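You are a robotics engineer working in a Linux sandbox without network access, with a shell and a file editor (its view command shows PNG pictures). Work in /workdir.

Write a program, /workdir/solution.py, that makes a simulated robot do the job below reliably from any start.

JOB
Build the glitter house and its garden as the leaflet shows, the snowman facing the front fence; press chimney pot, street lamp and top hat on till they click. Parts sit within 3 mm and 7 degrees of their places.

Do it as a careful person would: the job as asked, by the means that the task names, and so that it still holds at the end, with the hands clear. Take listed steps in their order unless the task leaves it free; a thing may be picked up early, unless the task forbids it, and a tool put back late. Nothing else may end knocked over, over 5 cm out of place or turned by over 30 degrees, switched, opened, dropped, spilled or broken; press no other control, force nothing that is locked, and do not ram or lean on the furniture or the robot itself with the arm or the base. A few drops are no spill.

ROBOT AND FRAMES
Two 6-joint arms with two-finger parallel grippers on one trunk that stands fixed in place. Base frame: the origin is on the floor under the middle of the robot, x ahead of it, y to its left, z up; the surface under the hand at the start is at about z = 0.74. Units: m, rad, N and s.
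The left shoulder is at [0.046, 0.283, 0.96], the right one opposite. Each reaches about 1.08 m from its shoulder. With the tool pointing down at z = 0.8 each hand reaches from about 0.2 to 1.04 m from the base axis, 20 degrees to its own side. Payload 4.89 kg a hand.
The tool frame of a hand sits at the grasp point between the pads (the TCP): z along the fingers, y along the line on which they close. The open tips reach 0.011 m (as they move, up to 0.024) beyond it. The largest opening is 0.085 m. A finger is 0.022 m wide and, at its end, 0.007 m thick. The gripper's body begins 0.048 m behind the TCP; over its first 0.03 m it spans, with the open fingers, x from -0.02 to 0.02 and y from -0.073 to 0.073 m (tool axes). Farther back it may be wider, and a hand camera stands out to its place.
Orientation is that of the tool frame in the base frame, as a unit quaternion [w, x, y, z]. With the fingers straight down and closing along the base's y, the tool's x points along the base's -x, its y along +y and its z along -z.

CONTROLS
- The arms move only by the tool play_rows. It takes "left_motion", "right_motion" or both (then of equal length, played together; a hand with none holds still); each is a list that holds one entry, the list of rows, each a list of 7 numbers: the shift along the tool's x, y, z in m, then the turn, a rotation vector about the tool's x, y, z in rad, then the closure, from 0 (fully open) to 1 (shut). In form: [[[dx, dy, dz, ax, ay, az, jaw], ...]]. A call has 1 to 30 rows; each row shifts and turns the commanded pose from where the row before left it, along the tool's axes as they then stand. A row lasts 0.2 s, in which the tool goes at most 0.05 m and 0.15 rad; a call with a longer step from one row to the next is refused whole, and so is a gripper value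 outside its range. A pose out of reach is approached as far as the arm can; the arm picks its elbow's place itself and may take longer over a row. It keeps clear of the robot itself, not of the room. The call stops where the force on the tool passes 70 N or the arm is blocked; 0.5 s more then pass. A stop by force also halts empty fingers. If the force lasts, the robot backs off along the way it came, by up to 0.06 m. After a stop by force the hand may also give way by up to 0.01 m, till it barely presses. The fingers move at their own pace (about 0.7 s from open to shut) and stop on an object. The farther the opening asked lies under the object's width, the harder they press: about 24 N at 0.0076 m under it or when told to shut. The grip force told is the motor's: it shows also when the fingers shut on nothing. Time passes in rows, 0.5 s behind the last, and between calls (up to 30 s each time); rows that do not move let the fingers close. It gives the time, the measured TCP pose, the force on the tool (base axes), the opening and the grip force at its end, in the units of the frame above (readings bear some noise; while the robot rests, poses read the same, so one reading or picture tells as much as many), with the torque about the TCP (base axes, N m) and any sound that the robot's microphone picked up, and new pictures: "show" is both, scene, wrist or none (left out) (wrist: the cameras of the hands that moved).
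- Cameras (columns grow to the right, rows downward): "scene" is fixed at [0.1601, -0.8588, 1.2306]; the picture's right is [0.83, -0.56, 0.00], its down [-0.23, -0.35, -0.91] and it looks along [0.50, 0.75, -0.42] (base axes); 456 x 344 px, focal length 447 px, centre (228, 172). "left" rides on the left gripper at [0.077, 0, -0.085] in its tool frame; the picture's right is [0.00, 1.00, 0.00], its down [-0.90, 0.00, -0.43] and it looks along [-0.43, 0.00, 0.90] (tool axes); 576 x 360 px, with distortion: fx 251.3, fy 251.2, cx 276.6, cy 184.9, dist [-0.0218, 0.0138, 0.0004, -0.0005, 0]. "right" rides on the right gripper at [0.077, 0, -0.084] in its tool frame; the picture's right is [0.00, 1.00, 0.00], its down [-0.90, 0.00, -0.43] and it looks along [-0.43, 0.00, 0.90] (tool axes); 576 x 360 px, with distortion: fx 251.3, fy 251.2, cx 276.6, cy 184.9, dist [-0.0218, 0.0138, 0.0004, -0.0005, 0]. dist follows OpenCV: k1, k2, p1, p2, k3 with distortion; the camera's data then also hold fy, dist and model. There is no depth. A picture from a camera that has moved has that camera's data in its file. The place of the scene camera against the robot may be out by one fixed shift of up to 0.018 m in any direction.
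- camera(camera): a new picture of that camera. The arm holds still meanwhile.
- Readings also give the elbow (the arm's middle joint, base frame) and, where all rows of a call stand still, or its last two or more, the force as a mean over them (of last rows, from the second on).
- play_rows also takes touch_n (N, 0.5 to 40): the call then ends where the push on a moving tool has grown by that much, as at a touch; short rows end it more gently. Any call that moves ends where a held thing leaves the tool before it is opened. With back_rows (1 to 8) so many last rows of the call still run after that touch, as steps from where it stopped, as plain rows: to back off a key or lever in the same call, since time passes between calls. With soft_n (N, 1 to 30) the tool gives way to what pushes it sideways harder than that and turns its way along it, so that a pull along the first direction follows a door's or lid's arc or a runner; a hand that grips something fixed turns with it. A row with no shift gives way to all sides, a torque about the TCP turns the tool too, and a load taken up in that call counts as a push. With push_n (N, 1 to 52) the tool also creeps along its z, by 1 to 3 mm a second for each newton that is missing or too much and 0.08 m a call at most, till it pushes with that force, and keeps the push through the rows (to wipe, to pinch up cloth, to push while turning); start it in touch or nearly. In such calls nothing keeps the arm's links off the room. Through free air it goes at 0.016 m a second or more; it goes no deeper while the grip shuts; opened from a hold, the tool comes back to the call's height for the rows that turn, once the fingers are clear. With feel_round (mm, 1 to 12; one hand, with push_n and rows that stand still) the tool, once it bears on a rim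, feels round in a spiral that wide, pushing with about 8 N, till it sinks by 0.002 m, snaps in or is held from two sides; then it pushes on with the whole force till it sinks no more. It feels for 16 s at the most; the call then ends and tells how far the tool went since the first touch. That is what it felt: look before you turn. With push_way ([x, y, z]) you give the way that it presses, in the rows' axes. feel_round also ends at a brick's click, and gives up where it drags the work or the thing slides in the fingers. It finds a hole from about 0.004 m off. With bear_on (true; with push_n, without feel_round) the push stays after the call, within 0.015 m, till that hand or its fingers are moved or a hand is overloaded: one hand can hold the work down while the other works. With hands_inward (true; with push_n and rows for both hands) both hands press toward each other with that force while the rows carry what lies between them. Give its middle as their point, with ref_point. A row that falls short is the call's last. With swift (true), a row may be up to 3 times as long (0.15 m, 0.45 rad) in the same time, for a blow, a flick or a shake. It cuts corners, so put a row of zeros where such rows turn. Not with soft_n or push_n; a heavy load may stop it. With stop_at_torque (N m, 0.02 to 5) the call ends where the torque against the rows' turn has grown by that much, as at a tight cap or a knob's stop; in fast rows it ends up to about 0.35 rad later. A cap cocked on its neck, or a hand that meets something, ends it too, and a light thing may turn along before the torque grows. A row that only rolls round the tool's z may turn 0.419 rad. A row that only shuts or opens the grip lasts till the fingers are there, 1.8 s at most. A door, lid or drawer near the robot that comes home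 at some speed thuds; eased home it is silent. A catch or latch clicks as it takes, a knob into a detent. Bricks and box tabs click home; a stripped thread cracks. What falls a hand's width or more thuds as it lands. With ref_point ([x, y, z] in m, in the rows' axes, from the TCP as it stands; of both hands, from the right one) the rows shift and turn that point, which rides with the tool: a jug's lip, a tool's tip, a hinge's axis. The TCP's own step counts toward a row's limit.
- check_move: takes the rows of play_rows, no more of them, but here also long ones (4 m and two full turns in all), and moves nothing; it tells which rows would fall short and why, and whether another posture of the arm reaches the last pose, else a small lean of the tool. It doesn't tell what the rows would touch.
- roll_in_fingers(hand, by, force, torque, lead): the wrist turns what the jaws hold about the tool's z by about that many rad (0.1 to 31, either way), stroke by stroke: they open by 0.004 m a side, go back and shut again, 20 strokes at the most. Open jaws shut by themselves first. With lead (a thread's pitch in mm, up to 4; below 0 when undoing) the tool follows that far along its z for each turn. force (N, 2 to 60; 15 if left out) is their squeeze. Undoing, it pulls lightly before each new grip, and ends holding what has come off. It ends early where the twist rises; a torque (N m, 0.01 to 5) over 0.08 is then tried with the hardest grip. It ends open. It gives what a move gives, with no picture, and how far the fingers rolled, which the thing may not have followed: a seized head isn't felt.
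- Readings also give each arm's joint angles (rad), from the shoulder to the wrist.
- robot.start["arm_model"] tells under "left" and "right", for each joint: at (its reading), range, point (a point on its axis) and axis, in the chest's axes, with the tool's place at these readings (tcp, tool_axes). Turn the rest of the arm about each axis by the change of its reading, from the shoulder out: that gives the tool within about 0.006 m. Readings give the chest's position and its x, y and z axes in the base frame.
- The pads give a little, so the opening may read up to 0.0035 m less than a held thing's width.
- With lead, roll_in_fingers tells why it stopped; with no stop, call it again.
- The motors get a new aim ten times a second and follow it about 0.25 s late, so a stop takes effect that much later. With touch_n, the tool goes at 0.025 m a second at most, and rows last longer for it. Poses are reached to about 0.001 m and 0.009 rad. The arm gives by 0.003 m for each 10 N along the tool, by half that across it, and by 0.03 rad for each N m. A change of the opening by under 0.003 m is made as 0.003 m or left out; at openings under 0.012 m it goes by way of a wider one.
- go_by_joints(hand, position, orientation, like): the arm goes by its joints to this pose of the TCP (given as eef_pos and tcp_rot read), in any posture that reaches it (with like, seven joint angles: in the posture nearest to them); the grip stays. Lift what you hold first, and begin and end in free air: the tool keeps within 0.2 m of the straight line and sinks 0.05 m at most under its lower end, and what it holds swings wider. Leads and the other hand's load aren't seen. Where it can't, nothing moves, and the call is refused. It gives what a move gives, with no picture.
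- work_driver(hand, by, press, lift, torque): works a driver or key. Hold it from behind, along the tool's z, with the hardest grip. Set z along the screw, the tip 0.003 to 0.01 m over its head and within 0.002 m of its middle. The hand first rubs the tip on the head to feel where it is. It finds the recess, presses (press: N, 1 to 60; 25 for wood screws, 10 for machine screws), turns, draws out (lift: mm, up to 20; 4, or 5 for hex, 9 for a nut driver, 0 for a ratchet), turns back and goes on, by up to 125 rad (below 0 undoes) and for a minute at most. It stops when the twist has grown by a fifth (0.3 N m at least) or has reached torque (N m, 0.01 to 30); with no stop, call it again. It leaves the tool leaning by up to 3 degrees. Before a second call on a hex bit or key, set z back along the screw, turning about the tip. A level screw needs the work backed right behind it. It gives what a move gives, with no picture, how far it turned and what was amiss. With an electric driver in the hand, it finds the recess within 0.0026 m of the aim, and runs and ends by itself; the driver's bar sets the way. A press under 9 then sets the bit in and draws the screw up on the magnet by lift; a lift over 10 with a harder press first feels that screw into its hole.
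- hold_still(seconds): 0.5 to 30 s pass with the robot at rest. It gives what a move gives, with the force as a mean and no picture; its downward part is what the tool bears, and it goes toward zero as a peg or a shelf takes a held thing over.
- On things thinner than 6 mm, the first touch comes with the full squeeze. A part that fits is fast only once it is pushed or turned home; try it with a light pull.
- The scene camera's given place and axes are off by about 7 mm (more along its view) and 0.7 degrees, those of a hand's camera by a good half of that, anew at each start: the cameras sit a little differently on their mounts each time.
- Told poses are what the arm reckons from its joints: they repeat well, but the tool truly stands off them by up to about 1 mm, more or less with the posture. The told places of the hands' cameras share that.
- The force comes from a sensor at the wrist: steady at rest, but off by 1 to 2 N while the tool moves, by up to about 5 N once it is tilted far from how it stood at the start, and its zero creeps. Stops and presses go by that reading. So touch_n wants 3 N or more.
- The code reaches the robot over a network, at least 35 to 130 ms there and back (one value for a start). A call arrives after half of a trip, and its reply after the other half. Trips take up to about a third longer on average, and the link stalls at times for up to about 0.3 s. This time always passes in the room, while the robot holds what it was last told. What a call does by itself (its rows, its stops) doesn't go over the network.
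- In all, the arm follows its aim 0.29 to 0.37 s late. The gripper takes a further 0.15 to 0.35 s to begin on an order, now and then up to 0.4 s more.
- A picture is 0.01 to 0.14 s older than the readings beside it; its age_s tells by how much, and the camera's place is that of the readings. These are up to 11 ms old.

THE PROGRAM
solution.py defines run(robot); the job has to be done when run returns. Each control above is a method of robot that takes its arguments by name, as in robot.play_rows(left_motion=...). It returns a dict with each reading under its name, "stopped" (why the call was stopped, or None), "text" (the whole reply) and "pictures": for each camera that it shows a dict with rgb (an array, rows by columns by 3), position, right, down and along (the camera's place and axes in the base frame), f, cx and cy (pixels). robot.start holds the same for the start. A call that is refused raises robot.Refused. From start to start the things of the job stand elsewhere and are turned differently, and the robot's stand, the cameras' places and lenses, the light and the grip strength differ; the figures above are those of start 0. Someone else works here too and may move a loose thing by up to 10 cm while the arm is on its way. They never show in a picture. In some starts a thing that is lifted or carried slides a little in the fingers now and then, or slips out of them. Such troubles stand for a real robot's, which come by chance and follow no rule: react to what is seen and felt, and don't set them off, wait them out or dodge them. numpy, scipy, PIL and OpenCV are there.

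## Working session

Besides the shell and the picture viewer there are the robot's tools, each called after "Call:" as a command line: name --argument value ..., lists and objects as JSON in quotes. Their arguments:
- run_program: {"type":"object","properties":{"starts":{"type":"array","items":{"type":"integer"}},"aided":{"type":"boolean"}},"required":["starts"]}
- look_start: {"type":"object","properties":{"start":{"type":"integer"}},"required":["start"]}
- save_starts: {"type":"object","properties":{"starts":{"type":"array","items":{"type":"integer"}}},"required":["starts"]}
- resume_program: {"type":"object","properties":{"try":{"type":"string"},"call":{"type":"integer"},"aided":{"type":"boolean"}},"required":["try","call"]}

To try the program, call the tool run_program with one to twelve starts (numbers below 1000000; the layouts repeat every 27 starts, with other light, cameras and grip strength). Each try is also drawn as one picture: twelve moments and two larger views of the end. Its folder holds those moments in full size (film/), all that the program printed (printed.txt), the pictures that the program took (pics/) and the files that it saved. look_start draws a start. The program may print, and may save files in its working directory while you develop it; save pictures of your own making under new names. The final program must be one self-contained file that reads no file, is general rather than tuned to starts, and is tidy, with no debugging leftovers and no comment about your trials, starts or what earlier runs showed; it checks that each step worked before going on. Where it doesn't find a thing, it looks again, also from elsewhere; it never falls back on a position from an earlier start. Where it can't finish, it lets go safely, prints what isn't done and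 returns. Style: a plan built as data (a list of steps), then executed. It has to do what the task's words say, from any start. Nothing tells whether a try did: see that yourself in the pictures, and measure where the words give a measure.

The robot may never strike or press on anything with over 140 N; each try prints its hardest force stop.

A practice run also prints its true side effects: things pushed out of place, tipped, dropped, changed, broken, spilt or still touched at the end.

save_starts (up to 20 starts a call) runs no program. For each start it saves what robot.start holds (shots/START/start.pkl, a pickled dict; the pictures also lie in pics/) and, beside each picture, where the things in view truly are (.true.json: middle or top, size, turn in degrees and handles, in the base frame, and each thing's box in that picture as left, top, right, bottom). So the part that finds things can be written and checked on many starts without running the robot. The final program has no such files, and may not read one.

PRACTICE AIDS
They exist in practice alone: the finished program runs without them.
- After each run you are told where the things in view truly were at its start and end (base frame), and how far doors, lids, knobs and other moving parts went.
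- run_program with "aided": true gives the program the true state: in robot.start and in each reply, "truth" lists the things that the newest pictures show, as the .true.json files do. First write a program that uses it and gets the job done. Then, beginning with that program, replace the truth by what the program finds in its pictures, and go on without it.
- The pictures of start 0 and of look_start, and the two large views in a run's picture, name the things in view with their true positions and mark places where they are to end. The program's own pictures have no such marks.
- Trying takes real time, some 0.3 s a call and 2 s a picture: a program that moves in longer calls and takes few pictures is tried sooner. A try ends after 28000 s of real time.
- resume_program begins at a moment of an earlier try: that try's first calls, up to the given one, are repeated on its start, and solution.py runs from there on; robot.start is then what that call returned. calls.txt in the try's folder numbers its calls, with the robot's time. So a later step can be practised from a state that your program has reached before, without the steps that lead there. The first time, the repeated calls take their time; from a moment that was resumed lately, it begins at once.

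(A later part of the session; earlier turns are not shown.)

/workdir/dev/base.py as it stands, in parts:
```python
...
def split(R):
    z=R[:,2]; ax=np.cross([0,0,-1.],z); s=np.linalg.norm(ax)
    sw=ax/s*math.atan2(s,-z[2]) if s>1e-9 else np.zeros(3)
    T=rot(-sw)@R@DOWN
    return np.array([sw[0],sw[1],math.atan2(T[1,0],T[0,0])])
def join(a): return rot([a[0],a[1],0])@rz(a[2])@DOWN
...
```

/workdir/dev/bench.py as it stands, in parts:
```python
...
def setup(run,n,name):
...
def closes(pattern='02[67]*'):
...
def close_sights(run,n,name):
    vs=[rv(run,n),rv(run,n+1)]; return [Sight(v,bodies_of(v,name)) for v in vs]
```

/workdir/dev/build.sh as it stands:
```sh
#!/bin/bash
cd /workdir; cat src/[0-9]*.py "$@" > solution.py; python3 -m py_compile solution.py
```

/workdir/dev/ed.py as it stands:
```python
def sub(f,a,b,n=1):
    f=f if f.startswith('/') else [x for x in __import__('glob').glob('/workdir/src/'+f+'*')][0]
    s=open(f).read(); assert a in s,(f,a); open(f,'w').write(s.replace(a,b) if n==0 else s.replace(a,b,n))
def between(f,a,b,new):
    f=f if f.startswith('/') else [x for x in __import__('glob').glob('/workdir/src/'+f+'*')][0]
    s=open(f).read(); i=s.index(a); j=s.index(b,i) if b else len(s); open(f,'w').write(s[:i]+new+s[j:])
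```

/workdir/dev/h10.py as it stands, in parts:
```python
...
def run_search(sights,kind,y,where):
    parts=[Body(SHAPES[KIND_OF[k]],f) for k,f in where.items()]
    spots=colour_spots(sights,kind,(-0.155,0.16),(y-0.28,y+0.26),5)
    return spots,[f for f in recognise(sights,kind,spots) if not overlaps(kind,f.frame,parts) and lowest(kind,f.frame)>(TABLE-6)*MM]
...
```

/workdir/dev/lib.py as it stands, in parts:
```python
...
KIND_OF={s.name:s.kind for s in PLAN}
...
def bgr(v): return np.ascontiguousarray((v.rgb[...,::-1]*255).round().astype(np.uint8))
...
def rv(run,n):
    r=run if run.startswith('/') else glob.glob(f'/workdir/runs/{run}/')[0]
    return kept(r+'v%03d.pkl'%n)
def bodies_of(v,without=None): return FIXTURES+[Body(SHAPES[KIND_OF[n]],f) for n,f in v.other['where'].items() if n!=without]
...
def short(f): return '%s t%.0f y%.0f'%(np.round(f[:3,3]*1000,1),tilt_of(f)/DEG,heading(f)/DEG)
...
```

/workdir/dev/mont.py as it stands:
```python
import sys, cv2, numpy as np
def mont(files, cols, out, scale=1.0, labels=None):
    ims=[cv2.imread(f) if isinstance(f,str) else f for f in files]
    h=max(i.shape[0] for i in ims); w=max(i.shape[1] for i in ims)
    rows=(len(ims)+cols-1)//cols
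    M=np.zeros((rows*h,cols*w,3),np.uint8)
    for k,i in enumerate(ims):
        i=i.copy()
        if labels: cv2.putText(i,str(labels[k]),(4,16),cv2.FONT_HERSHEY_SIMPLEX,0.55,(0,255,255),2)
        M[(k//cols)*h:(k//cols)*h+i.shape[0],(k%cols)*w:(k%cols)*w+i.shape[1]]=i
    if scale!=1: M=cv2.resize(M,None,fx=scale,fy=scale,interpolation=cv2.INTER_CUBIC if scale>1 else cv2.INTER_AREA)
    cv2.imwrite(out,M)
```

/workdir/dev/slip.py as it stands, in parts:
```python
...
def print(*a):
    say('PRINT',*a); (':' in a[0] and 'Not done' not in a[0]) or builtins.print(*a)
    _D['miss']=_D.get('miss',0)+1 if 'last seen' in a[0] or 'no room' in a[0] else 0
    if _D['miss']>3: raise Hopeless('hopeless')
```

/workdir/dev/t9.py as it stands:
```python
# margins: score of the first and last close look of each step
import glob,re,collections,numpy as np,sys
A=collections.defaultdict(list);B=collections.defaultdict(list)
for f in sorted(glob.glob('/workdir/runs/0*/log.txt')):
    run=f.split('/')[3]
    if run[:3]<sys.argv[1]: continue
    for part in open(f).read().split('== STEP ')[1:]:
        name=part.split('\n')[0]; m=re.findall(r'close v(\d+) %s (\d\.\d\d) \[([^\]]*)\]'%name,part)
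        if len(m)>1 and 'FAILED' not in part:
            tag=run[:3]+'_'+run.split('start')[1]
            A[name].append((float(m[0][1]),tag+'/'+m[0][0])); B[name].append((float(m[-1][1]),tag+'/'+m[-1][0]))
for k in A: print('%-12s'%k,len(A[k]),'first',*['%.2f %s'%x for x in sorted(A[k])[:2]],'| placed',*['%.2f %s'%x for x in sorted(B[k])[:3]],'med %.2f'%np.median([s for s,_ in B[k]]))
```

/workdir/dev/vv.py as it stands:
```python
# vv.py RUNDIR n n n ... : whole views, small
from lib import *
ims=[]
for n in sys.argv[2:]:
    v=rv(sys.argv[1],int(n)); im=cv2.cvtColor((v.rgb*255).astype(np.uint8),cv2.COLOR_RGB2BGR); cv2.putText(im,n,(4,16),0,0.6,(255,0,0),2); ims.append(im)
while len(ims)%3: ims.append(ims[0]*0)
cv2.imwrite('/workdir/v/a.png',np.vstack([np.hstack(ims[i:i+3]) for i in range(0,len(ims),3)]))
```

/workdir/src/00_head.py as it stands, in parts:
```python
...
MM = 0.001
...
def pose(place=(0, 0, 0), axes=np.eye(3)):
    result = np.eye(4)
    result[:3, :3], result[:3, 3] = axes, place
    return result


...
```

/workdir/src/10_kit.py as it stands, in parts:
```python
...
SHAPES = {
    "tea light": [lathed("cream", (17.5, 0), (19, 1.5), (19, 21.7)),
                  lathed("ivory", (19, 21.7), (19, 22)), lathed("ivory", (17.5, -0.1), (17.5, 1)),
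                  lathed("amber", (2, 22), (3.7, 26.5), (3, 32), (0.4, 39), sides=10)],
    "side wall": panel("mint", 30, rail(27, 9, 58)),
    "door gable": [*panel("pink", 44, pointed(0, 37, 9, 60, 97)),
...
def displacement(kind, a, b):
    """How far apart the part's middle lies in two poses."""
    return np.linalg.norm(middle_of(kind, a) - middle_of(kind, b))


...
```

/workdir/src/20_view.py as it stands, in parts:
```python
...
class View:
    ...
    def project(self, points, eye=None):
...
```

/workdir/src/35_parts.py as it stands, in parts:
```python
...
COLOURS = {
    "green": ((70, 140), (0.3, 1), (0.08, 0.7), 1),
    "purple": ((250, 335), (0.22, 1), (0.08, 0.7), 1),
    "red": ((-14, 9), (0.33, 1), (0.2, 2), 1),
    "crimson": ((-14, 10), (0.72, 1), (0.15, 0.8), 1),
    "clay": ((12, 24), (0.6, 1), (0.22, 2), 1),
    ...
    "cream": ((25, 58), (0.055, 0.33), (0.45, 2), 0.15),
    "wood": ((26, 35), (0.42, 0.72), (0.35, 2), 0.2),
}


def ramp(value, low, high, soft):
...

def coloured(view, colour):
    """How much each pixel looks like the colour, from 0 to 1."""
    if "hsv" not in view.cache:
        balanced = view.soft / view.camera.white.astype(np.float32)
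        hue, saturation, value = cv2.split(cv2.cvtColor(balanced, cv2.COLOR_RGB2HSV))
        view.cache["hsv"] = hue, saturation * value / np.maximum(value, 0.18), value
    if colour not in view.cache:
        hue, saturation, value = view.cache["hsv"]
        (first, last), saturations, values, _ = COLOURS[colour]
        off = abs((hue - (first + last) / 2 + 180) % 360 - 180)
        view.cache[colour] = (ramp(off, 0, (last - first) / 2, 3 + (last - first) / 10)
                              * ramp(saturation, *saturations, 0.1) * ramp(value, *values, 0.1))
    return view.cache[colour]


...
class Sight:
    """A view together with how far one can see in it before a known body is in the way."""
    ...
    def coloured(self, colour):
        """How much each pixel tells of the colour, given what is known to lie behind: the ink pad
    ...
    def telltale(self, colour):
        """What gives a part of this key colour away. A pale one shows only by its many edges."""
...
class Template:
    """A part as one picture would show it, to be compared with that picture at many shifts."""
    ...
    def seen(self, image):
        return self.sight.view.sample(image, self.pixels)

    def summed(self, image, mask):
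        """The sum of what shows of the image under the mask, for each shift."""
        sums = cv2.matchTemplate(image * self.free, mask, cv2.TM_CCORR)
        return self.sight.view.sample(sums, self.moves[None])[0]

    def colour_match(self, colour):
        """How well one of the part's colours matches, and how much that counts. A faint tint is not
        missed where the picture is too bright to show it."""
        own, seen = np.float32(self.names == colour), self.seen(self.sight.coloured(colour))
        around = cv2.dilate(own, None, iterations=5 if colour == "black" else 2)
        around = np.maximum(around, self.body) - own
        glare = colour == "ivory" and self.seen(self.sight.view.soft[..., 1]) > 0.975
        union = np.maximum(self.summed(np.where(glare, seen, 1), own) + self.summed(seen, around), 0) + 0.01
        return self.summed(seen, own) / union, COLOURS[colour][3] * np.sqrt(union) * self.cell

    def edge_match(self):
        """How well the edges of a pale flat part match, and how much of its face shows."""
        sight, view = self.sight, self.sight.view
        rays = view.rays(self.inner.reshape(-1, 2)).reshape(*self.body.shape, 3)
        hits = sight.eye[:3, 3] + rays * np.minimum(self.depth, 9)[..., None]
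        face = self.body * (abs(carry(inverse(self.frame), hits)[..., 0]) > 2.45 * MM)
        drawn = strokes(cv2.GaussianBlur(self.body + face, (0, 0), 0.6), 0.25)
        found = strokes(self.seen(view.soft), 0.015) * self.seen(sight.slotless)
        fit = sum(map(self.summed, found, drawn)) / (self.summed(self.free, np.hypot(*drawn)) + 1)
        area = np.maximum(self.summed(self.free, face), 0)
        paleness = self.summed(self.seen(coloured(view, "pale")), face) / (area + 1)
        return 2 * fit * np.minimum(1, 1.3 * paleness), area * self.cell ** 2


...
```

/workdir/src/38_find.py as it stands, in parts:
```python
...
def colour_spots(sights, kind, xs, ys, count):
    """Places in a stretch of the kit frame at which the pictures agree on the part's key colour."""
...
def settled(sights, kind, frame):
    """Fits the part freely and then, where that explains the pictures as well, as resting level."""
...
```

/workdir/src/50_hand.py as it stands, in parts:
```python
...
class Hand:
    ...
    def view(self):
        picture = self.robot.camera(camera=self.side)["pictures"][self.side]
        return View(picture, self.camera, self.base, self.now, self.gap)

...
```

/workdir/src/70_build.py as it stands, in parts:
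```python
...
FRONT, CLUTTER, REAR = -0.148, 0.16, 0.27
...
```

```bash
cd /workdir/dev; ./py vv.py 043_start2057 14 15 16 17 58 59 62 63 18; ./py t9.py 037
```

```text
tea light    22 first 0.59 043_2149/19 0.60 037_2037/25 | placed 0.37 043_2149/23 0.47 043_2123/25 0.49 037_2068/23 med 0.55
right wall   22 first 0.51 037_2022/30 0.52 037_2021/30 | placed 0.53 037_2022/33 0.57 037_2016/35 0.58 043_2132/31 med 0.61
left wall    22 first 0.51 043_2179/42 0.52 037_2022/36 | placed 0.54 043_2143/39 0.55 037_2021/47 0.55 043_2161/43 med 0.58
door gable   22 first 0.61 037_2016/44 0.61 037_2068/38 | placed 0.51 037_2016/47 0.52 037_2050/45 0.56 037_2068/41 med 0.61
back gable   22 first 0.53 037_2068/44 0.56 037_2021/56 | placed 0.54 037_2016/53 0.56 043_2132/49 0.57 037_2022/51 med 0.61
roof         22 first 0.64 037_2021/71 0.67 037_2054/58 | placed 0.64 037_2054/62 0.67 043_2162/64 0.68 037_2037/69 med 0.74
chimney pot  21 first 0.45 043_2153/72 0.48 037_2023/70 | placed 0.60 037_2050/74 0.62 037_2068/70 0.63 043_2044/69 med 0.65
tall tree    22 first 0.71 037_2068/73 0.75 037_2037/79 | placed 0.83 043_2162/78 0.84 037_2022/81 0.84 037_2050/81 med 0.86
back tree    22 first 0.70 037_2068/80 0.72 043_2162/81 | placed 0.77 043_2044/83 0.78 037_2037/90 0.78 037_2068/84 med 0.81
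left tree    22 first 0.67 037_2043/87 0.68 037_2016/93 | placed 0.78 037_2022/95 0.78 043_2132/104 0.79 043_2153/106 med 0.81
street lamp  22 first 0.54 043_2123/104 0.55 037_2043/94 | placed 0.60 037_2068/103 0.64 037_2037/110 0.64 043_2143/110 med 0.67
snowman      22 first 0.47 037_2068/106 0.48 037_2022/105 | placed 0.47 037_2037/117 0.47 037_2054/104 0.49 037_2023/109 med 0.50
top hat      22 first 0.59 037_2023/112 0.62 043_2153/123 | placed 0.63 037_2022/116 0.64 043_2153/127 0.66 037_2037/124 med 0.71
gate         22 first 0.57 037_2016/126 0.58 037_2023/119 | placed 0.59 037_2021/130 0.61 037_2016/129 0.63 043_2153/133 med 0.69
right fence  22 first 0.36 037_2023/125 0.40 043_2123/131 | placed 0.50 037_2016/135 0.50 037_2054/123 0.52 037_2021/136 med 0.55
middle fence 22 first 0.36 037_2016/138 0.42 037_2022/131 | placed 0.35 043_2179/139 0.36 043_2132/143 0.39 037_2043/138 med 0.45
left fence   22 first 0.38 037_2016/144 0.38 037_2022/137 | placed 0.48 037_2054/143 0.49 037_2068/141 0.50 037_2022/140 med 0.55
side fence   22 first 0.46 037_2023/143 0.52 037_2050/154 | placed 0.31 037_2030/144 0.36 043_2123/168 0.36 043_2162/143 med 0.41
```

View /workdir/v/a.png

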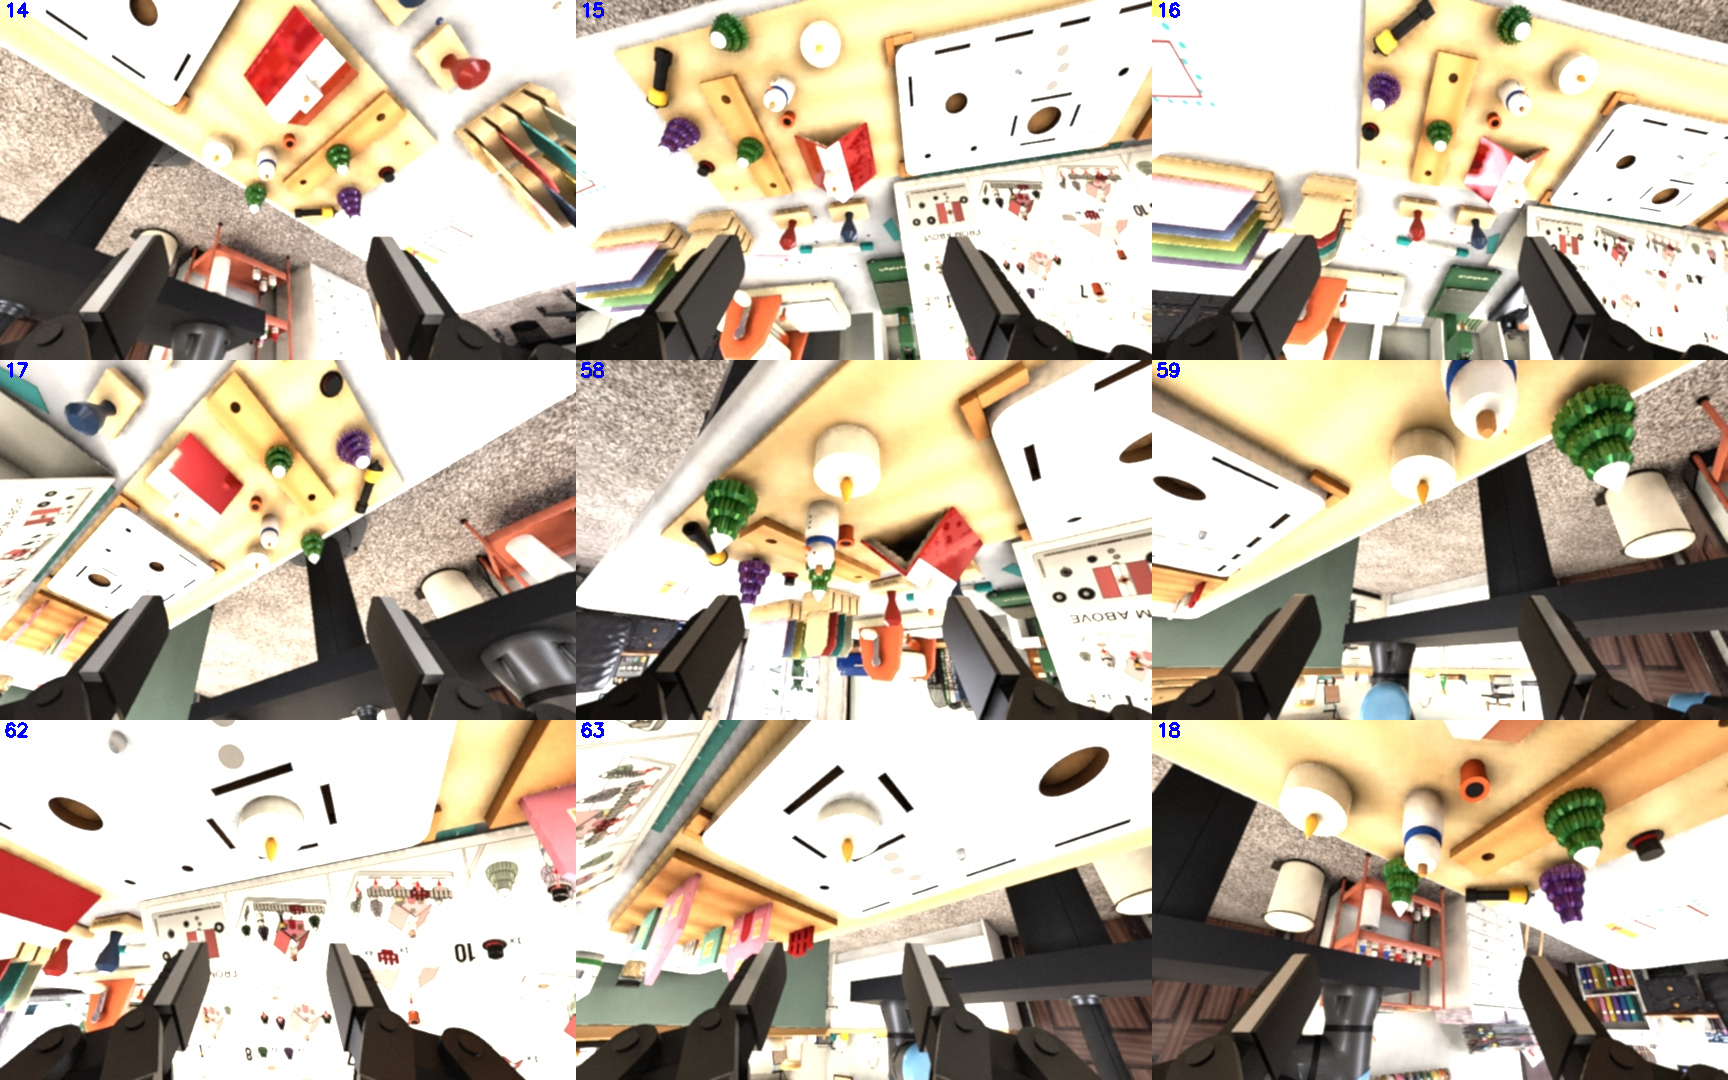

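```bash
cd /workdir/dev; cat > u4.py <<'E'
from lib import *
def terms(run,ns,name,frame):
    vs=[rv(run,n) for n in ns]; k=KIND_OF[name]; S=[Sight(v,bodies_of(v,name)) for v in vs]
    f=settled(S,k,frame); out=[]
    for s in S:
        t=Template(s,k,f.frame,np.zeros((1,3)))
        out+=['%s %.2f w%.1f'%(c,t.colour_match(c)[0][0],t.colour_match(c)[1][0]*1000) for c in sorted({p.colour for p in SHAPES[k]})]+['|']
    print(run,ns,name,'%.2f'%f.score,short(f.frame),*out)
    return vs,S
if __name__=='__main__':
    P=pose(np.array([40,30,-9])*MM); L=pose(np.array([-94.8,-213.2,-13])*MM)
    vs,S=terms('043_start2057',[62,63],'tea light',P)
    terms('043_start2057',[58,59],'tea light',L)
    v2,S2=terms('043_start2057',[14,15,16,17],'tea light',L)
    terms('043_start2149',[23,24],'tea light',P); terms('043_start2123',[25,26],'tea light',P); terms('037_start2068',[23,24],'tea light',P); terms('043_start2159',[23,24],'tea light',P)
    rows=[]
    for s in (S[0],S2[1]):
        rows.append(np.hstack([bgr(s.view)]+[cv2.cvtColor((s.coloured(c)*255).astype(np.uint8),cv2.COLOR_GRAY2BGR) for c in ('ivory','amber')]))
    cv2.imwrite('/workdir/v/a.png',np.vstack(rows))
    v=vs[0]; u=np.round(v.project(np.array([40,30,20])*MM)).astype(int); print((v.soft[u[1]-6:u[1]+7:3,u[0]-4:u[0]+5:2]*255).astype(int).reshape(5,-1))
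    v=v2[1]; print((v.soft[20:140:12,170:300:20]*255).astype(int).reshape(10,-1))
E
./py u4.py
```

```text
043_start2057 [62, 63] tea light 0.18 [40.3 29.9 -8.6] t0 y-0 amber 0.29 w17.8 cream 0.67 w3.4 ivory 0.10 w13.8 | amber 0.53 w17.9 cream 0.71 w3.5 ivory 0.12 w15.0 |
043_start2057 [58, 59] tea light 0.46 [ -94.7 -213.2  -13.8] t0 y1 amber 0.48 w17.7 cream 0.41 w5.4 ivory 0.61 w23.8 | amber 0.65 w17.8 cream 0.14 w5.3 ivory 0.81 w20.0 |
043_start2057 [14, 15, 16, 17] tea light 0.34 [ -95.  -212.2  -13.5] t5 y1 amber 0.01 w16.1 cream 0.19 w5.6 ivory 0.71 w24.1 | amber 0.00 w14.5 cream 0.13 w5.8 ivory 0.80 w26.6 | amber 0.37 w16.5 cream 0.17 w5.9 ivory 0.78 w26.6 | amber 0.00 w16.0 cream 0.15 w5.7 ivory 0.71 w23.1 |
043_start2149 [23, 24] tea light 0.37 [39.3 30.4 -9. ] t0 y-3 amber 0.68 w17.7 cream 0.43 w4.3 ivory 0.53 w18.6 | amber 0.64 w17.7 cream 0.62 w3.4 ivory 0.18 w13.1 |
043_start2123 [25, 26] tea light 0.47 [39.5 31.  -9. ] t0 y-1 amber 0.74 w17.6 cream 0.35 w5.1 ivory 0.63 w22.9 | amber 0.71 w17.6 cream 0.70 w3.5 ivory 0.20 w14.9 |
037_start2068 [23, 24] tea light 0.49 [39.7 30.  -8.9] t0 y1 amber 0.79 w17.8 cream 0.35 w5.1 ivory 0.64 w22.8 | amber 0.69 w18.3 cream 0.33 w5.1 ivory 0.65 w21.8 |
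043_start2159 [23, 24] tea light 0.17 [40.7 30.4 -8.9] t0 y1 amber 0.00 w0.2 cream 0.00 w0.1 ivory -0.00 w0.3 | amber -0.00 w15.3 cream 0.02 w4.7 ivory 0.63 w23.6 |
[[242 176  83 246 170  61 249 177  61 249 184  68 248 211 117]
 [249 190  74 254 199  70 254 207  72 254 215  77 250 223  98]
 [248 201  81 253 210  72 254 220  74 254 234  84 254 245 116]
 [246 211  96 254 219  76 254 232  78 254 245  90 253 252 140]
 [247 221 125 252 219  80 254 238  80 254 251 105 253 253 177]]
[[213 169 110 254 242 163 254 249 169 253 212 140 250 224 160 253 253 199 254 254 210]
 [128 135  66 254 249 175 254 252 183 254 254 251 254 254 254 254 254 193 254 254 209]
 [129 140  74 254 254 185 254 254 194 254 254 254 254 254 254 254 237 163 254 254 186]
 [254 219 151 254 248 176 254 243 170 254 254 250 253 253 253 254 239 161 254 254 186]
 [254 221 146 254 219 142 254 221 148 220 180 121 247 213 154 254 254 194 254 254 216]
 [248 203 134 253 209 142 244 229 199 254 249 180 254 254 200 254 254 212 254 254 210]
 [205 160 106 208 188 163 184 190 216 254 244 168 254 253 185 253 254 189 252 252 184]
 [246 196 116 254 254 243 210 186 170 254 244 167 254 254 189 254 254 201 254 254 211]
 [254 204 112 254 219 152 239 118  68 254 254 188 254 254 201 254 254 195 254 254 211]
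 [254 201 113 252 216 148 253 194 129 254 227 159 241 202 139 179 142  95 191  63  49]]
```

View /workdir/v/a.png

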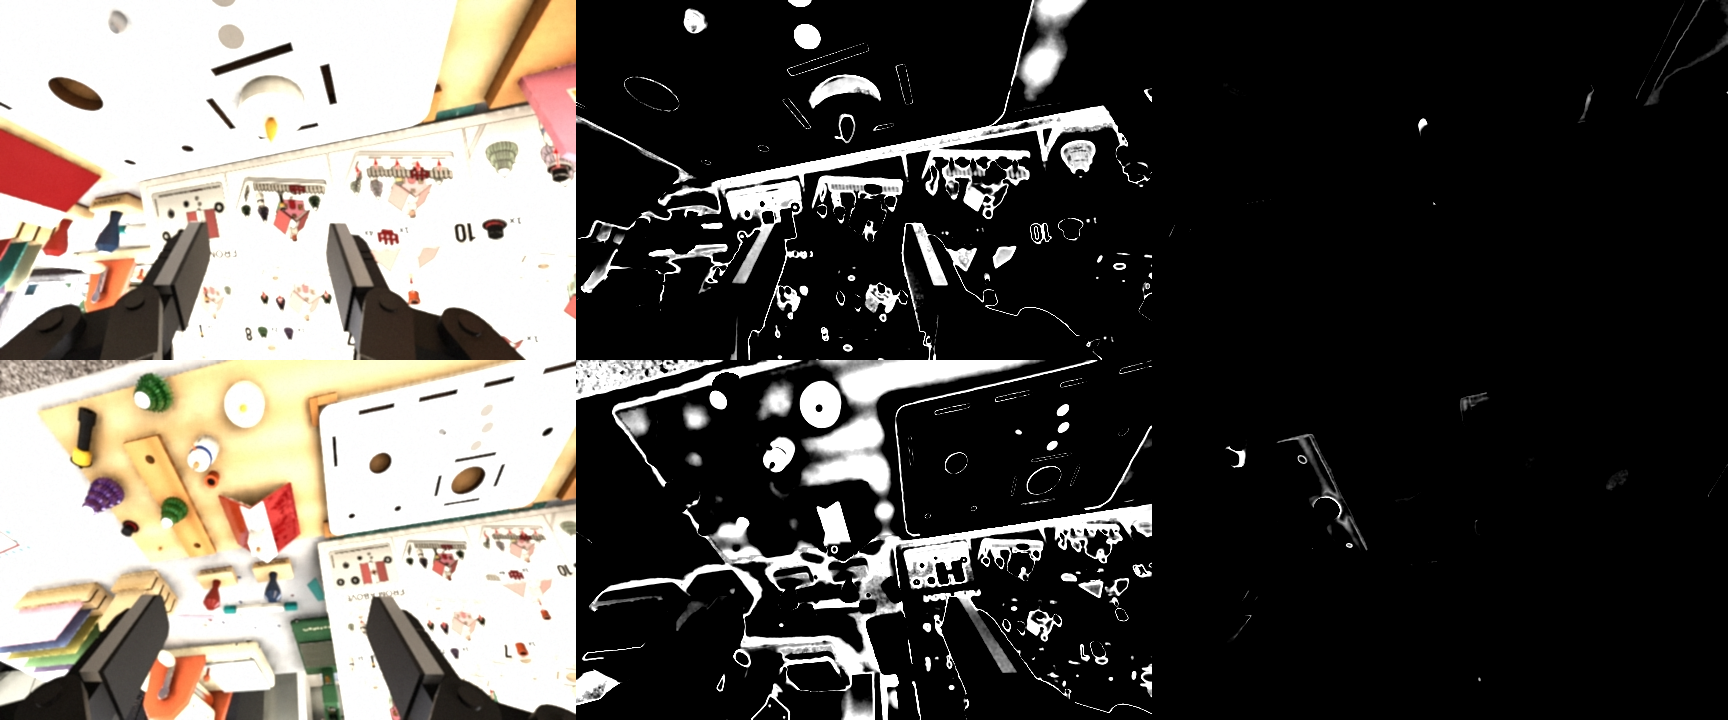

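```bash
cd /workdir/dev; cat > u5.py <<'E'
from ed import *
sub('35','''def coloured(view, colour):
    """How much each pixel looks like the colour, from 0 to 1."""
    if "hsv" not in view.cache:
        balanced = view.soft / view.camera.white.astype(np.float32)
        hue, saturation, value = cv2.split(cv2.cvtColor(balanced, cv2.COLOR_RGB2HSV))
        view.cache["hsv"] = hue, saturation * value / np.maximum(value, 0.18), value
''','''def tints(view):
    """Hue, saturation and brightness. Overexposed, warm colours come out too yellow and too pale,
    which is made up for."""
    balanced = view.soft / view.camera.white.astype(np.float32)
    hue, saturation, value = cv2.split(cv2.cvtColor(balanced, cv2.COLOR_RGB2HSV))
    burnt = (view.soft[..., 0] > GLARE) & (hue > 42) & (hue < 66)
    hue[burnt] = 42
    saturation += burnt * np.clip(10 * view.soft[..., 1] - 9, 0, 1) * np.clip(3 * saturation - 0.25, 0, 0.2)
    return hue, saturation * value / np.maximum(value, 0.18), value


def coloured(view, colour):
    """How much each pixel looks like the colour, from 0 to 1."""
    if "hsv" not in view.cache:
        view.cache["hsv"] = tints(view)
''')
sub('35','''    "wood": ((26, 35), (0.42, 0.72), (0.35, 2), 0.2),
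}
''','''    "wood": ((26, 35), (0.42, 0.72), (0.35, 2), 0.2),
}
GLARE = 0.975
''')
between('35','''        glare = colour == "ivory"''','''    def edge_match''','''        glare = colour == "ivory" and self.seen(self.sight.view.soft[..., 1]) > GLARE
        told = np.maximum(self.summed(np.where(glare, seen, 1), own), 0) + 0.005
        union = told + np.maximum(self.summed(seen, around), 0) + 0.005
        weight = COLOURS[colour][3] * np.sqrt(union) * self.cell
        if np.any(glare):
            weight *= told / (np.maximum(self.summed(self.free, own), 0) + 0.005)
        return self.summed(seen, own) / union, weight

''')
E
./py u5.py; ./py u4.py | head -7; cat bench.py h10.py | head -80
```

```text
043_start2057 [62, 63] tea light 0.33 [40.3 29.8 -8.7] t0 y1 amber 0.62 w17.8 cream 0.69 w3.4 ivory 0.09 w0.9 | amber 0.56 w17.9 cream 0.72 w3.5 ivory 0.09 w1.5 |
043_start2057 [58, 59] tea light 0.56 [ -94.8 -213.1  -13.8] t0 y-0 amber 0.75 w17.9 cream 0.37 w5.4 ivory 0.78 w20.4 | amber 0.65 w17.9 cream 0.14 w5.3 ivory 0.85 w18.1 |
043_start2057 [14, 15, 16, 17] tea light 0.35 [ -94.6 -213.3  -12.9] t0 y-1 amber 0.01 w16.3 cream 0.19 w5.5 ivory 0.79 w21.4 | amber 0.33 w14.5 cream 0.09 w5.7 ivory 0.87 w25.3 | amber 0.36 w16.7 cream 0.19 w5.9 ivory 0.83 w25.0 | amber 0.00 w16.9 cream 0.18 w5.6 ivory 0.69 w21.7 |
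043_start2149 [23, 24] tea light 0.42 [39.4 30.4 -9. ] t0 y-3 amber 0.68 w17.7 cream 0.41 w4.4 ivory 0.55 w12.0 | amber 0.64 w17.7 cream 0.62 w3.4 ivory 0.17 w1.8 |
043_start2123 [25, 26] tea light 0.52 [39.5 31.  -9. ] t0 y-1 amber 0.74 w17.7 cream 0.35 w5.1 ivory 0.63 w22.9 | amber 0.71 w17.6 cream 0.69 w3.6 ivory 0.22 w3.5 |
037_start2068 [23, 24] tea light 0.49 [39.7 30.  -8.9] t0 y1 amber 0.79 w17.8 cream 0.35 w5.1 ivory 0.64 w22.8 | amber 0.69 w18.3 cream 0.33 w5.1 ivory 0.65 w21.8 |
043_start2159 [23, 24] tea light 0.17 [40.7 30.4 -8.9] t0 y1 amber 0.00 w0.2 cream 0.00 w0.1 ivory -0.00 w0.3 | amber -0.00 w15.3 cream 0.02 w4.7 ivory 0.63 w23.6 |
# survey data sets with the parts' poses: (run, first view, name, frame, known others)
from lib import *
import re
def parse(m): 
    p=np.array([float(x) for x in m[0].split()])*MM; t,y=float(m[1])*DEG,float(m[2])*DEG
    return p
def surveys(pattern='02[67]*'):
    out=[]
    for r in sorted(glob.glob(f'/workdir/runs/{pattern}/')):
        run=r.split('/')[-2]; L=open(r+'log.txt').read()
        for n,name,sc,pl,t in re.findall(r'search v(\d+) ([a-z ]+) (\d\.\d\d) \[([^\]]*)\] t(\d+)',L):
            n=int(n)
            if float(sc)<0.5 and KIND_OF[name]!='fence': continue
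            try: f=rv(run,n+4).other['where'].get(name)
            except Exception: continue
            if f is None or np.linalg.norm(f[:3,3]*1000-np.array([float(x) for x in pl.split()]))>1: continue
            if name=='top hat' and float(sc)<0.6: continue
            out.append((run,n,name,f,float(sc)))
    return out
def setup(run,n,name):
    vs=[rv(run,n+i) for i in range(4)]
    where=dict(vs[0].other['where']); later=rv(run,n+4).other['where']; order=list(KINDS)
    for k,f in later.items():
        if order.index(KIND_OF[k])<order.index(KIND_OF[name]): where[k]=f
    where.pop(name,None)
    bodies=FIXTURES+[Body(SHAPES[KIND_OF[k]],f) for k,f in where.items()]
    y=np.mean([ (v.eye[:3,3]+v.rays(np.array([[v.centre[0],v.centre[1]-0.25*v.focal[1]]]))[0]*0.32)[1] for v in vs])
    return [Sight(v,bodies) for v in vs],where,y
if __name__=='__main__':
    S=surveys(); pickle.dump(S,open('/tmp/surveys.pkl','wb')); print(len(S))
    import collections; print(collections.Counter(KIND_OF[s[2]] for s in S))
    print([(s[0],s[1],s[4]) for s in S if s[2]=='top hat'])
def closes(pattern='02[67]*'):
    out=[]
    for r in sorted(glob.glob(f'/workdir/runs/{pattern}/')):
        run=r.split('/')[-2]; L=open(r+'log.txt').read()
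        for n,name,sc,pl in re.findall(r'close v(\d+) ([a-z ]+) (\d\.\d\d) \[([^\]]*)\]',L):
            n=int(n)
            if name=='top hat' and run in('027_start6','027_start7','027_start10') and float(sc)<0.5: continue
            try: f=rv(run,n+2).other['where'][name]
            except Exception: continue
            if np.linalg.norm(f[:3,3]*1000-np.array([float(x) for x in pl.split()]))<1: out.append((run,n,name,f,float(sc)))
    return out
def close_sights(run,n,name):
    vs=[rv(run,n),rv(run,n+1)]; return [Sight(v,bodies_of(v,name)) for v in vs]
from bench import *
import collections
def run_search(sights,kind,y,where):
    parts=[Body(SHAPES[KIND_OF[k]],f) for k,f in where.items()]
    spots=colour_spots(sights,kind,(-0.155,0.16),(y-0.28,y+0.26),5)
    return spots,[f for f in recognise(sights,kind,spots) if not overlaps(kind,f.frame,parts) and lowest(kind,f.frame)>(TABLE-6)*MM]
if __name__=='__main__':
  for run,n,name in (('027_start7',6,'top hat'),('027_start10',6,'top hat'),('027_start6',121,'top hat'),('027_start6',134,'top hat'),('027_start10',115,'top hat'),('027_start14',29,'tea light'),('027_start14',6,'tea light'),('027_start13',6,'tea light'),('027_start13',6,'chimney pot'),('027_start13',6,'street lamp')):
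    sights,where,y=setup(run,n,name); t=time.time(); spots,fs=run_search(sights,KIND_OF[name],y,where)
    print(run,n,name,len(spots),'%.0fs'%(time.time()-t),' | '.join('%.2f %s'%(f.score,short(f.frame)) for f in fs[:4]))
```

```bash
cd /workdir/dev; cat > u6.py <<'E'
from ed import *
between('35','''    saturation += burnt''','''    return hue, saturation * value''','''    saturation = np.maximum(saturation, burnt * np.minimum(3 * saturation - 0.2, 0.4))
''')
E
./py u6.py; ./py u4.py | head -5
cat > u7.py <<'E'
from bench import *
from multiprocessing import Pool
def one(c):
    run,n,name,f,sc=c; k=KIND_OF[name]
    if k=='fence': return None
    r=settled(close_sights(run,n,name),k,f); return run,n,name,sc,r.score,displacement(k,r.frame,f)*1000
if __name__=='__main__':
    C=[c for p in ('043_start2149','043_start2123','043_start2161','037_start2022','037_start2021','043_start2159','043_start2057') for c in closes(p)]
    with Pool(os.cpu_count()) as p: R=[r for r in p.map(one,C) if r]
    print(len(R),os.cpu_count())
    for r in sorted(R,key=lambda r:r[4]-r[3])[:8]+sorted(R,key=lambda r:r[3]-r[4])[:6]+sorted(R,key=lambda r:-r[5])[:5]: print('%s %d %s %.2f -> %.2f d%.1f'%r)
E
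./py u7.py
cat > u8.py <<'E'
from h10 import *
for run,n in (('043_start2057',14),('043_start2149',14),('043_start2123',14),('043_start2161',14)):
  for name in ('tea light','street lamp','chimney pot'):
    sights,where,y=setup(run,n,name); t=time.time(); spots,fs=run_search(sights,KIND_OF[name],y,where)
    print(run,n,name,len(spots),'%.0fs'%(time.time()-t),' | '.join('%.2f %s'%(f.score,short(f.frame)) for f in sorted(fs,key=lambda f:-f.score)[:4]))
E
./py u8.py
```

```text
043_start2057 [62, 63] tea light 0.32 [40.3 29.8 -8.7] t0 y1 amber 0.55 w17.7 cream 0.69 w3.4 ivory 0.10 w1.0 | amber 0.56 w17.9 cream 0.73 w3.4 ivory 0.10 w1.6 |
043_start2057 [58, 59] tea light 0.54 [ -94.8 -213.1  -13.8] t0 y-0 amber 0.72 w17.8 cream 0.31 w5.4 ivory 0.76 w20.8 | amber 0.65 w17.8 cream 0.13 w5.3 ivory 0.84 w18.3 |
043_start2057 [14, 15, 16, 17] tea light 0.33 [ -94.6 -213.3  -13. ] t0 y-1 amber 0.01 w16.3 cream 0.18 w5.5 ivory 0.77 w21.9 | amber 0.03 w14.5 cream 0.09 w5.6 ivory 0.87 w25.6 | amber 0.36 w16.7 cream 0.19 w5.9 ivory 0.81 w25.4 | amber 0.00 w16.9 cream 0.18 w5.6 ivory 0.69 w21.9 |
043_start2149 [23, 24] tea light 0.42 [39.4 30.4 -9. ] t0 y-3 amber 0.68 w17.7 cream 0.41 w4.4 ivory 0.55 w12.0 | amber 0.64 w17.7 cream 0.62 w3.3 ivory 0.17 w1.8 |
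043_start2123 [25, 26] tea light 0.52 [39.5 31.  -9. ] t0 y-1 amber 0.74 w17.6 cream 0.35 w5.1 ivory 0.62 w22.9 | amber 0.71 w17.6 cream 0.69 w3.6 ivory 0.22 w3.5 |
183 2
037_start2022 27 tea light 0.53 -> 0.50 d0.5
043_start2149 73 tall tree 0.81 -> 0.79 d0.2
037_start2022 42 door gable 0.64 -> 0.62 d2.6
043_start2149 94 street lamp 0.64 -> 0.62 d1.0
043_start2149 84 back tree 0.84 -> 0.82 d0.0
037_start2021 99 left tree 0.79 -> 0.78 d1.0
043_start2057 18 snowman 0.51 -> 0.50 d0.0
043_start2159 75 tall tree 0.77 -> 0.76 d0.5
037_start2022 33 right wall 0.53 -> 0.70 d1.8
043_start2149 32 left wall 0.56 -> 0.72 d1.3
043_start2149 29 right wall 0.60 -> 0.75 d1.3
043_start2161 43 left wall 0.55 -> 0.70 d0.9
043_start2159 31 right wall 0.59 -> 0.74 d1.3
043_start2123 28 right wall 0.56 -> 0.71 d1.2
037_start2022 122 gate 0.67 -> 0.76 d3.3
037_start2021 130 gate 0.59 -> 0.71 d3.1
043_start2149 123 gate 0.69 -> 0.78 d3.1
037_start2022 42 door gable 0.64 -> 0.62 d2.6
037_start2021 53 door gable 0.59 -> 0.70 d2.5
043_start2057 14 tea light 5 8s 0.33 [ 143.8 -207.1    3.1] t118 y-162 | 0.32 [ 146.6 -206.2    2.9] t119 y177 | 0.31 [ 145.  -208.5    7.6] t139 y-179 | 0.29 [ 144.5 -209.1    7.6] t139 y-158
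043_start2057 14 street lamp 1 1s 0.49 [-122.9 -376.6   -5.2] t89 y27 | 0.49 [-122.9 -376.6   -5.1] t89 y18 | 0.49 [-122.9 -376.6   -5.1] t89 y-107 | 0.18 [ -32.  -439.1   -4.5] t89 y175
043_start2057 14 chimney pot 2 1s 0.52 [ -22.6 -277.1    3.3] t180 y-178 | 0.47 [ -29.5 -283.    -4.7] t90 y-50 | 0.47 [ -17.1 -271.9   -4.3] t90 y59 | 0.43 [ -29.4 -283.3    1.8] t122 y-140
043_start2149 14 tea light 5 7s 0.47 [ -45.1 -218.   -13.4] t0 y-3 | 0.47 [ -45.  -218.   -13.4] t0 y-40 | 0.47 [ -45.  -218.   -13.4] t0 y-81 | 0.29 [-130.9 -538.4   23.7] t121 y57
043_start2149 14 street lamp 2 1s 0.54 [  57.9 -416.1   -6.8] t90 y76 | 0.54 [  57.9 -416.1   -6.7] t90 y73 | 0.40 [  57.7 -416.4  -13.8] t77 y-22 | 0.40 [  56.7 -415.8  -11.6] t78 y-19
043_start2149 14 chimney pot 3 2s 0.47 [-110.9 -210.   -13.1] t0 y0 | 0.44 [-110.6 -209.8    3.3] t180 y179 | 0.42 [-107.5 -213.4  -11.2] t20 y140 | 0.35 [-109.  -218.3   -4.6] t90 y-169
043_start2123 14 tea light 5 8s 0.56 [ -36.4 -223.2  -13.5] t0 y-35 | 0.56 [ -36.4 -223.1  -13.5] t0 y-75 | 0.56 [ -36.4 -223.1  -13.5] t0 y-178 | 0.56 [ -36.4 -223.1  -13.5] t0 y163
043_start2123 14 street lamp 2 2s 0.67 [ -88.8 -289.8   -8.4] t84 y87 | 0.64 [ -89.  -290.4   -5.1] t89 y53 | 0.21 [-106.9 -180.9   -0.4] t95 y100 | 0.19 [-144.4 -197.3   -0.3] t95 y137
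043_start2123 14 chimney pot 1 1s 0.44 [  80.5 -373.5    3.9] t175 y-180 | 0.41 [  82.6 -376.9    3.5] t148 y-61 | 0.38 [  78.4 -371.1  -11.9] t22 y-40 | 0.37 [  83.3 -363.5   -4.6] t90 y-10
043_start2161 14 tea light 5 8s 0.52 [ -86.7 -213.9  -13.7] t0 y61 | 0.52 [ -86.7 -213.9  -13.7] t0 y1 | 0.52 [ -86.7 -213.9  -13.7] t0 y-58 | 0.51 [ -86.7 -213.9  -13.7] t0 y-39
043_start2161 14 street lamp 1 1s 0.65 [-159.1 -278.6  -12.3] t82 y11 | 0.64 [-158.9 -278.6  -12.7] t81 y25 | 0.28 [ -49.1 -281.2   -2.6] t94 y-0 | 0.27 [ -49.4 -274.8   -2.9] t93 y5
043_start2161 14 chimney pot 3 2s 0.46 [-119.6 -322.   -13. ] t0 y-1 | 0.45 [-119.3 -321.9    3.4] t180 y180 | 0.37 [-114.2 -328.    -4.7] t90 y-133 | 0.36 [-115.8 -314.8   -4.7] t90 y155
```

```bash
cd /workdir/dev; cat > u9.py <<'E'
from h10 import *
sights,where,y=setup('043_start2057',14,'tea light')
print(np.round(np.array(colour_spots(sights,'tea light',(FRONT,CLUTTER),(-0.56,-0.02),10))*1000))
rows=[np.hstack([cv2.cvtColor((np.clip(s.telltale('ivory'),0,1)*255).astype(np.uint8),cv2.COLOR_GRAY2BGR)//2+bgr(s.view)//2 for s in p]) for p in (sights[:2],sights[2:])]
cv2.imwrite('/workdir/v/a.png',np.vstack(rows))
E
./py u9.py
```

```text
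[[  -8. -173.   -7.]
 [ 145. -187.   -7.]
 [-103. -209.   -7.]
 [ -53. -182.   -7.]
 [ 122. -344.  -16.]
 [-139.  -88.   38.]
 [ 158. -290.  -16.]
 [ 118. -254.  -16.]
 [  41. -394.   -7.]
 [ 158. -425.   -7.]]
```

View /workdir/v/a.png

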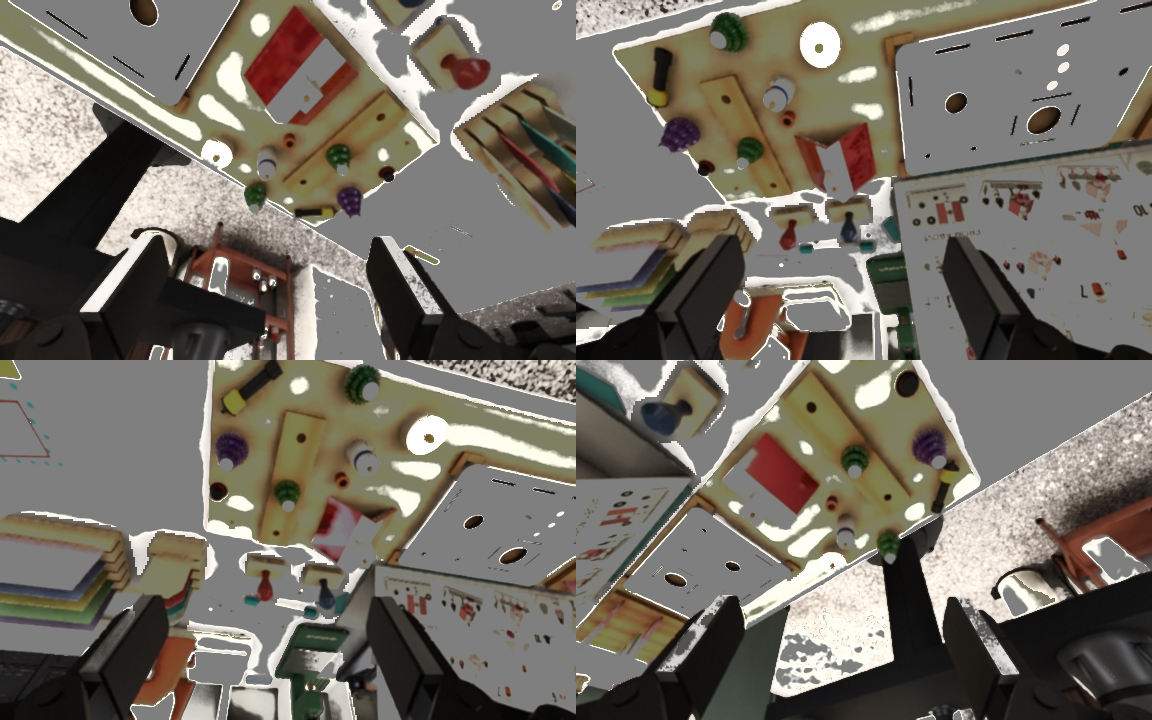

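```bash
cd /workdir; cp -r src bak/src_044; dev/build.sh dev/trace.py; awk 'length>110' src/*.py
```

```text
(no output)
```

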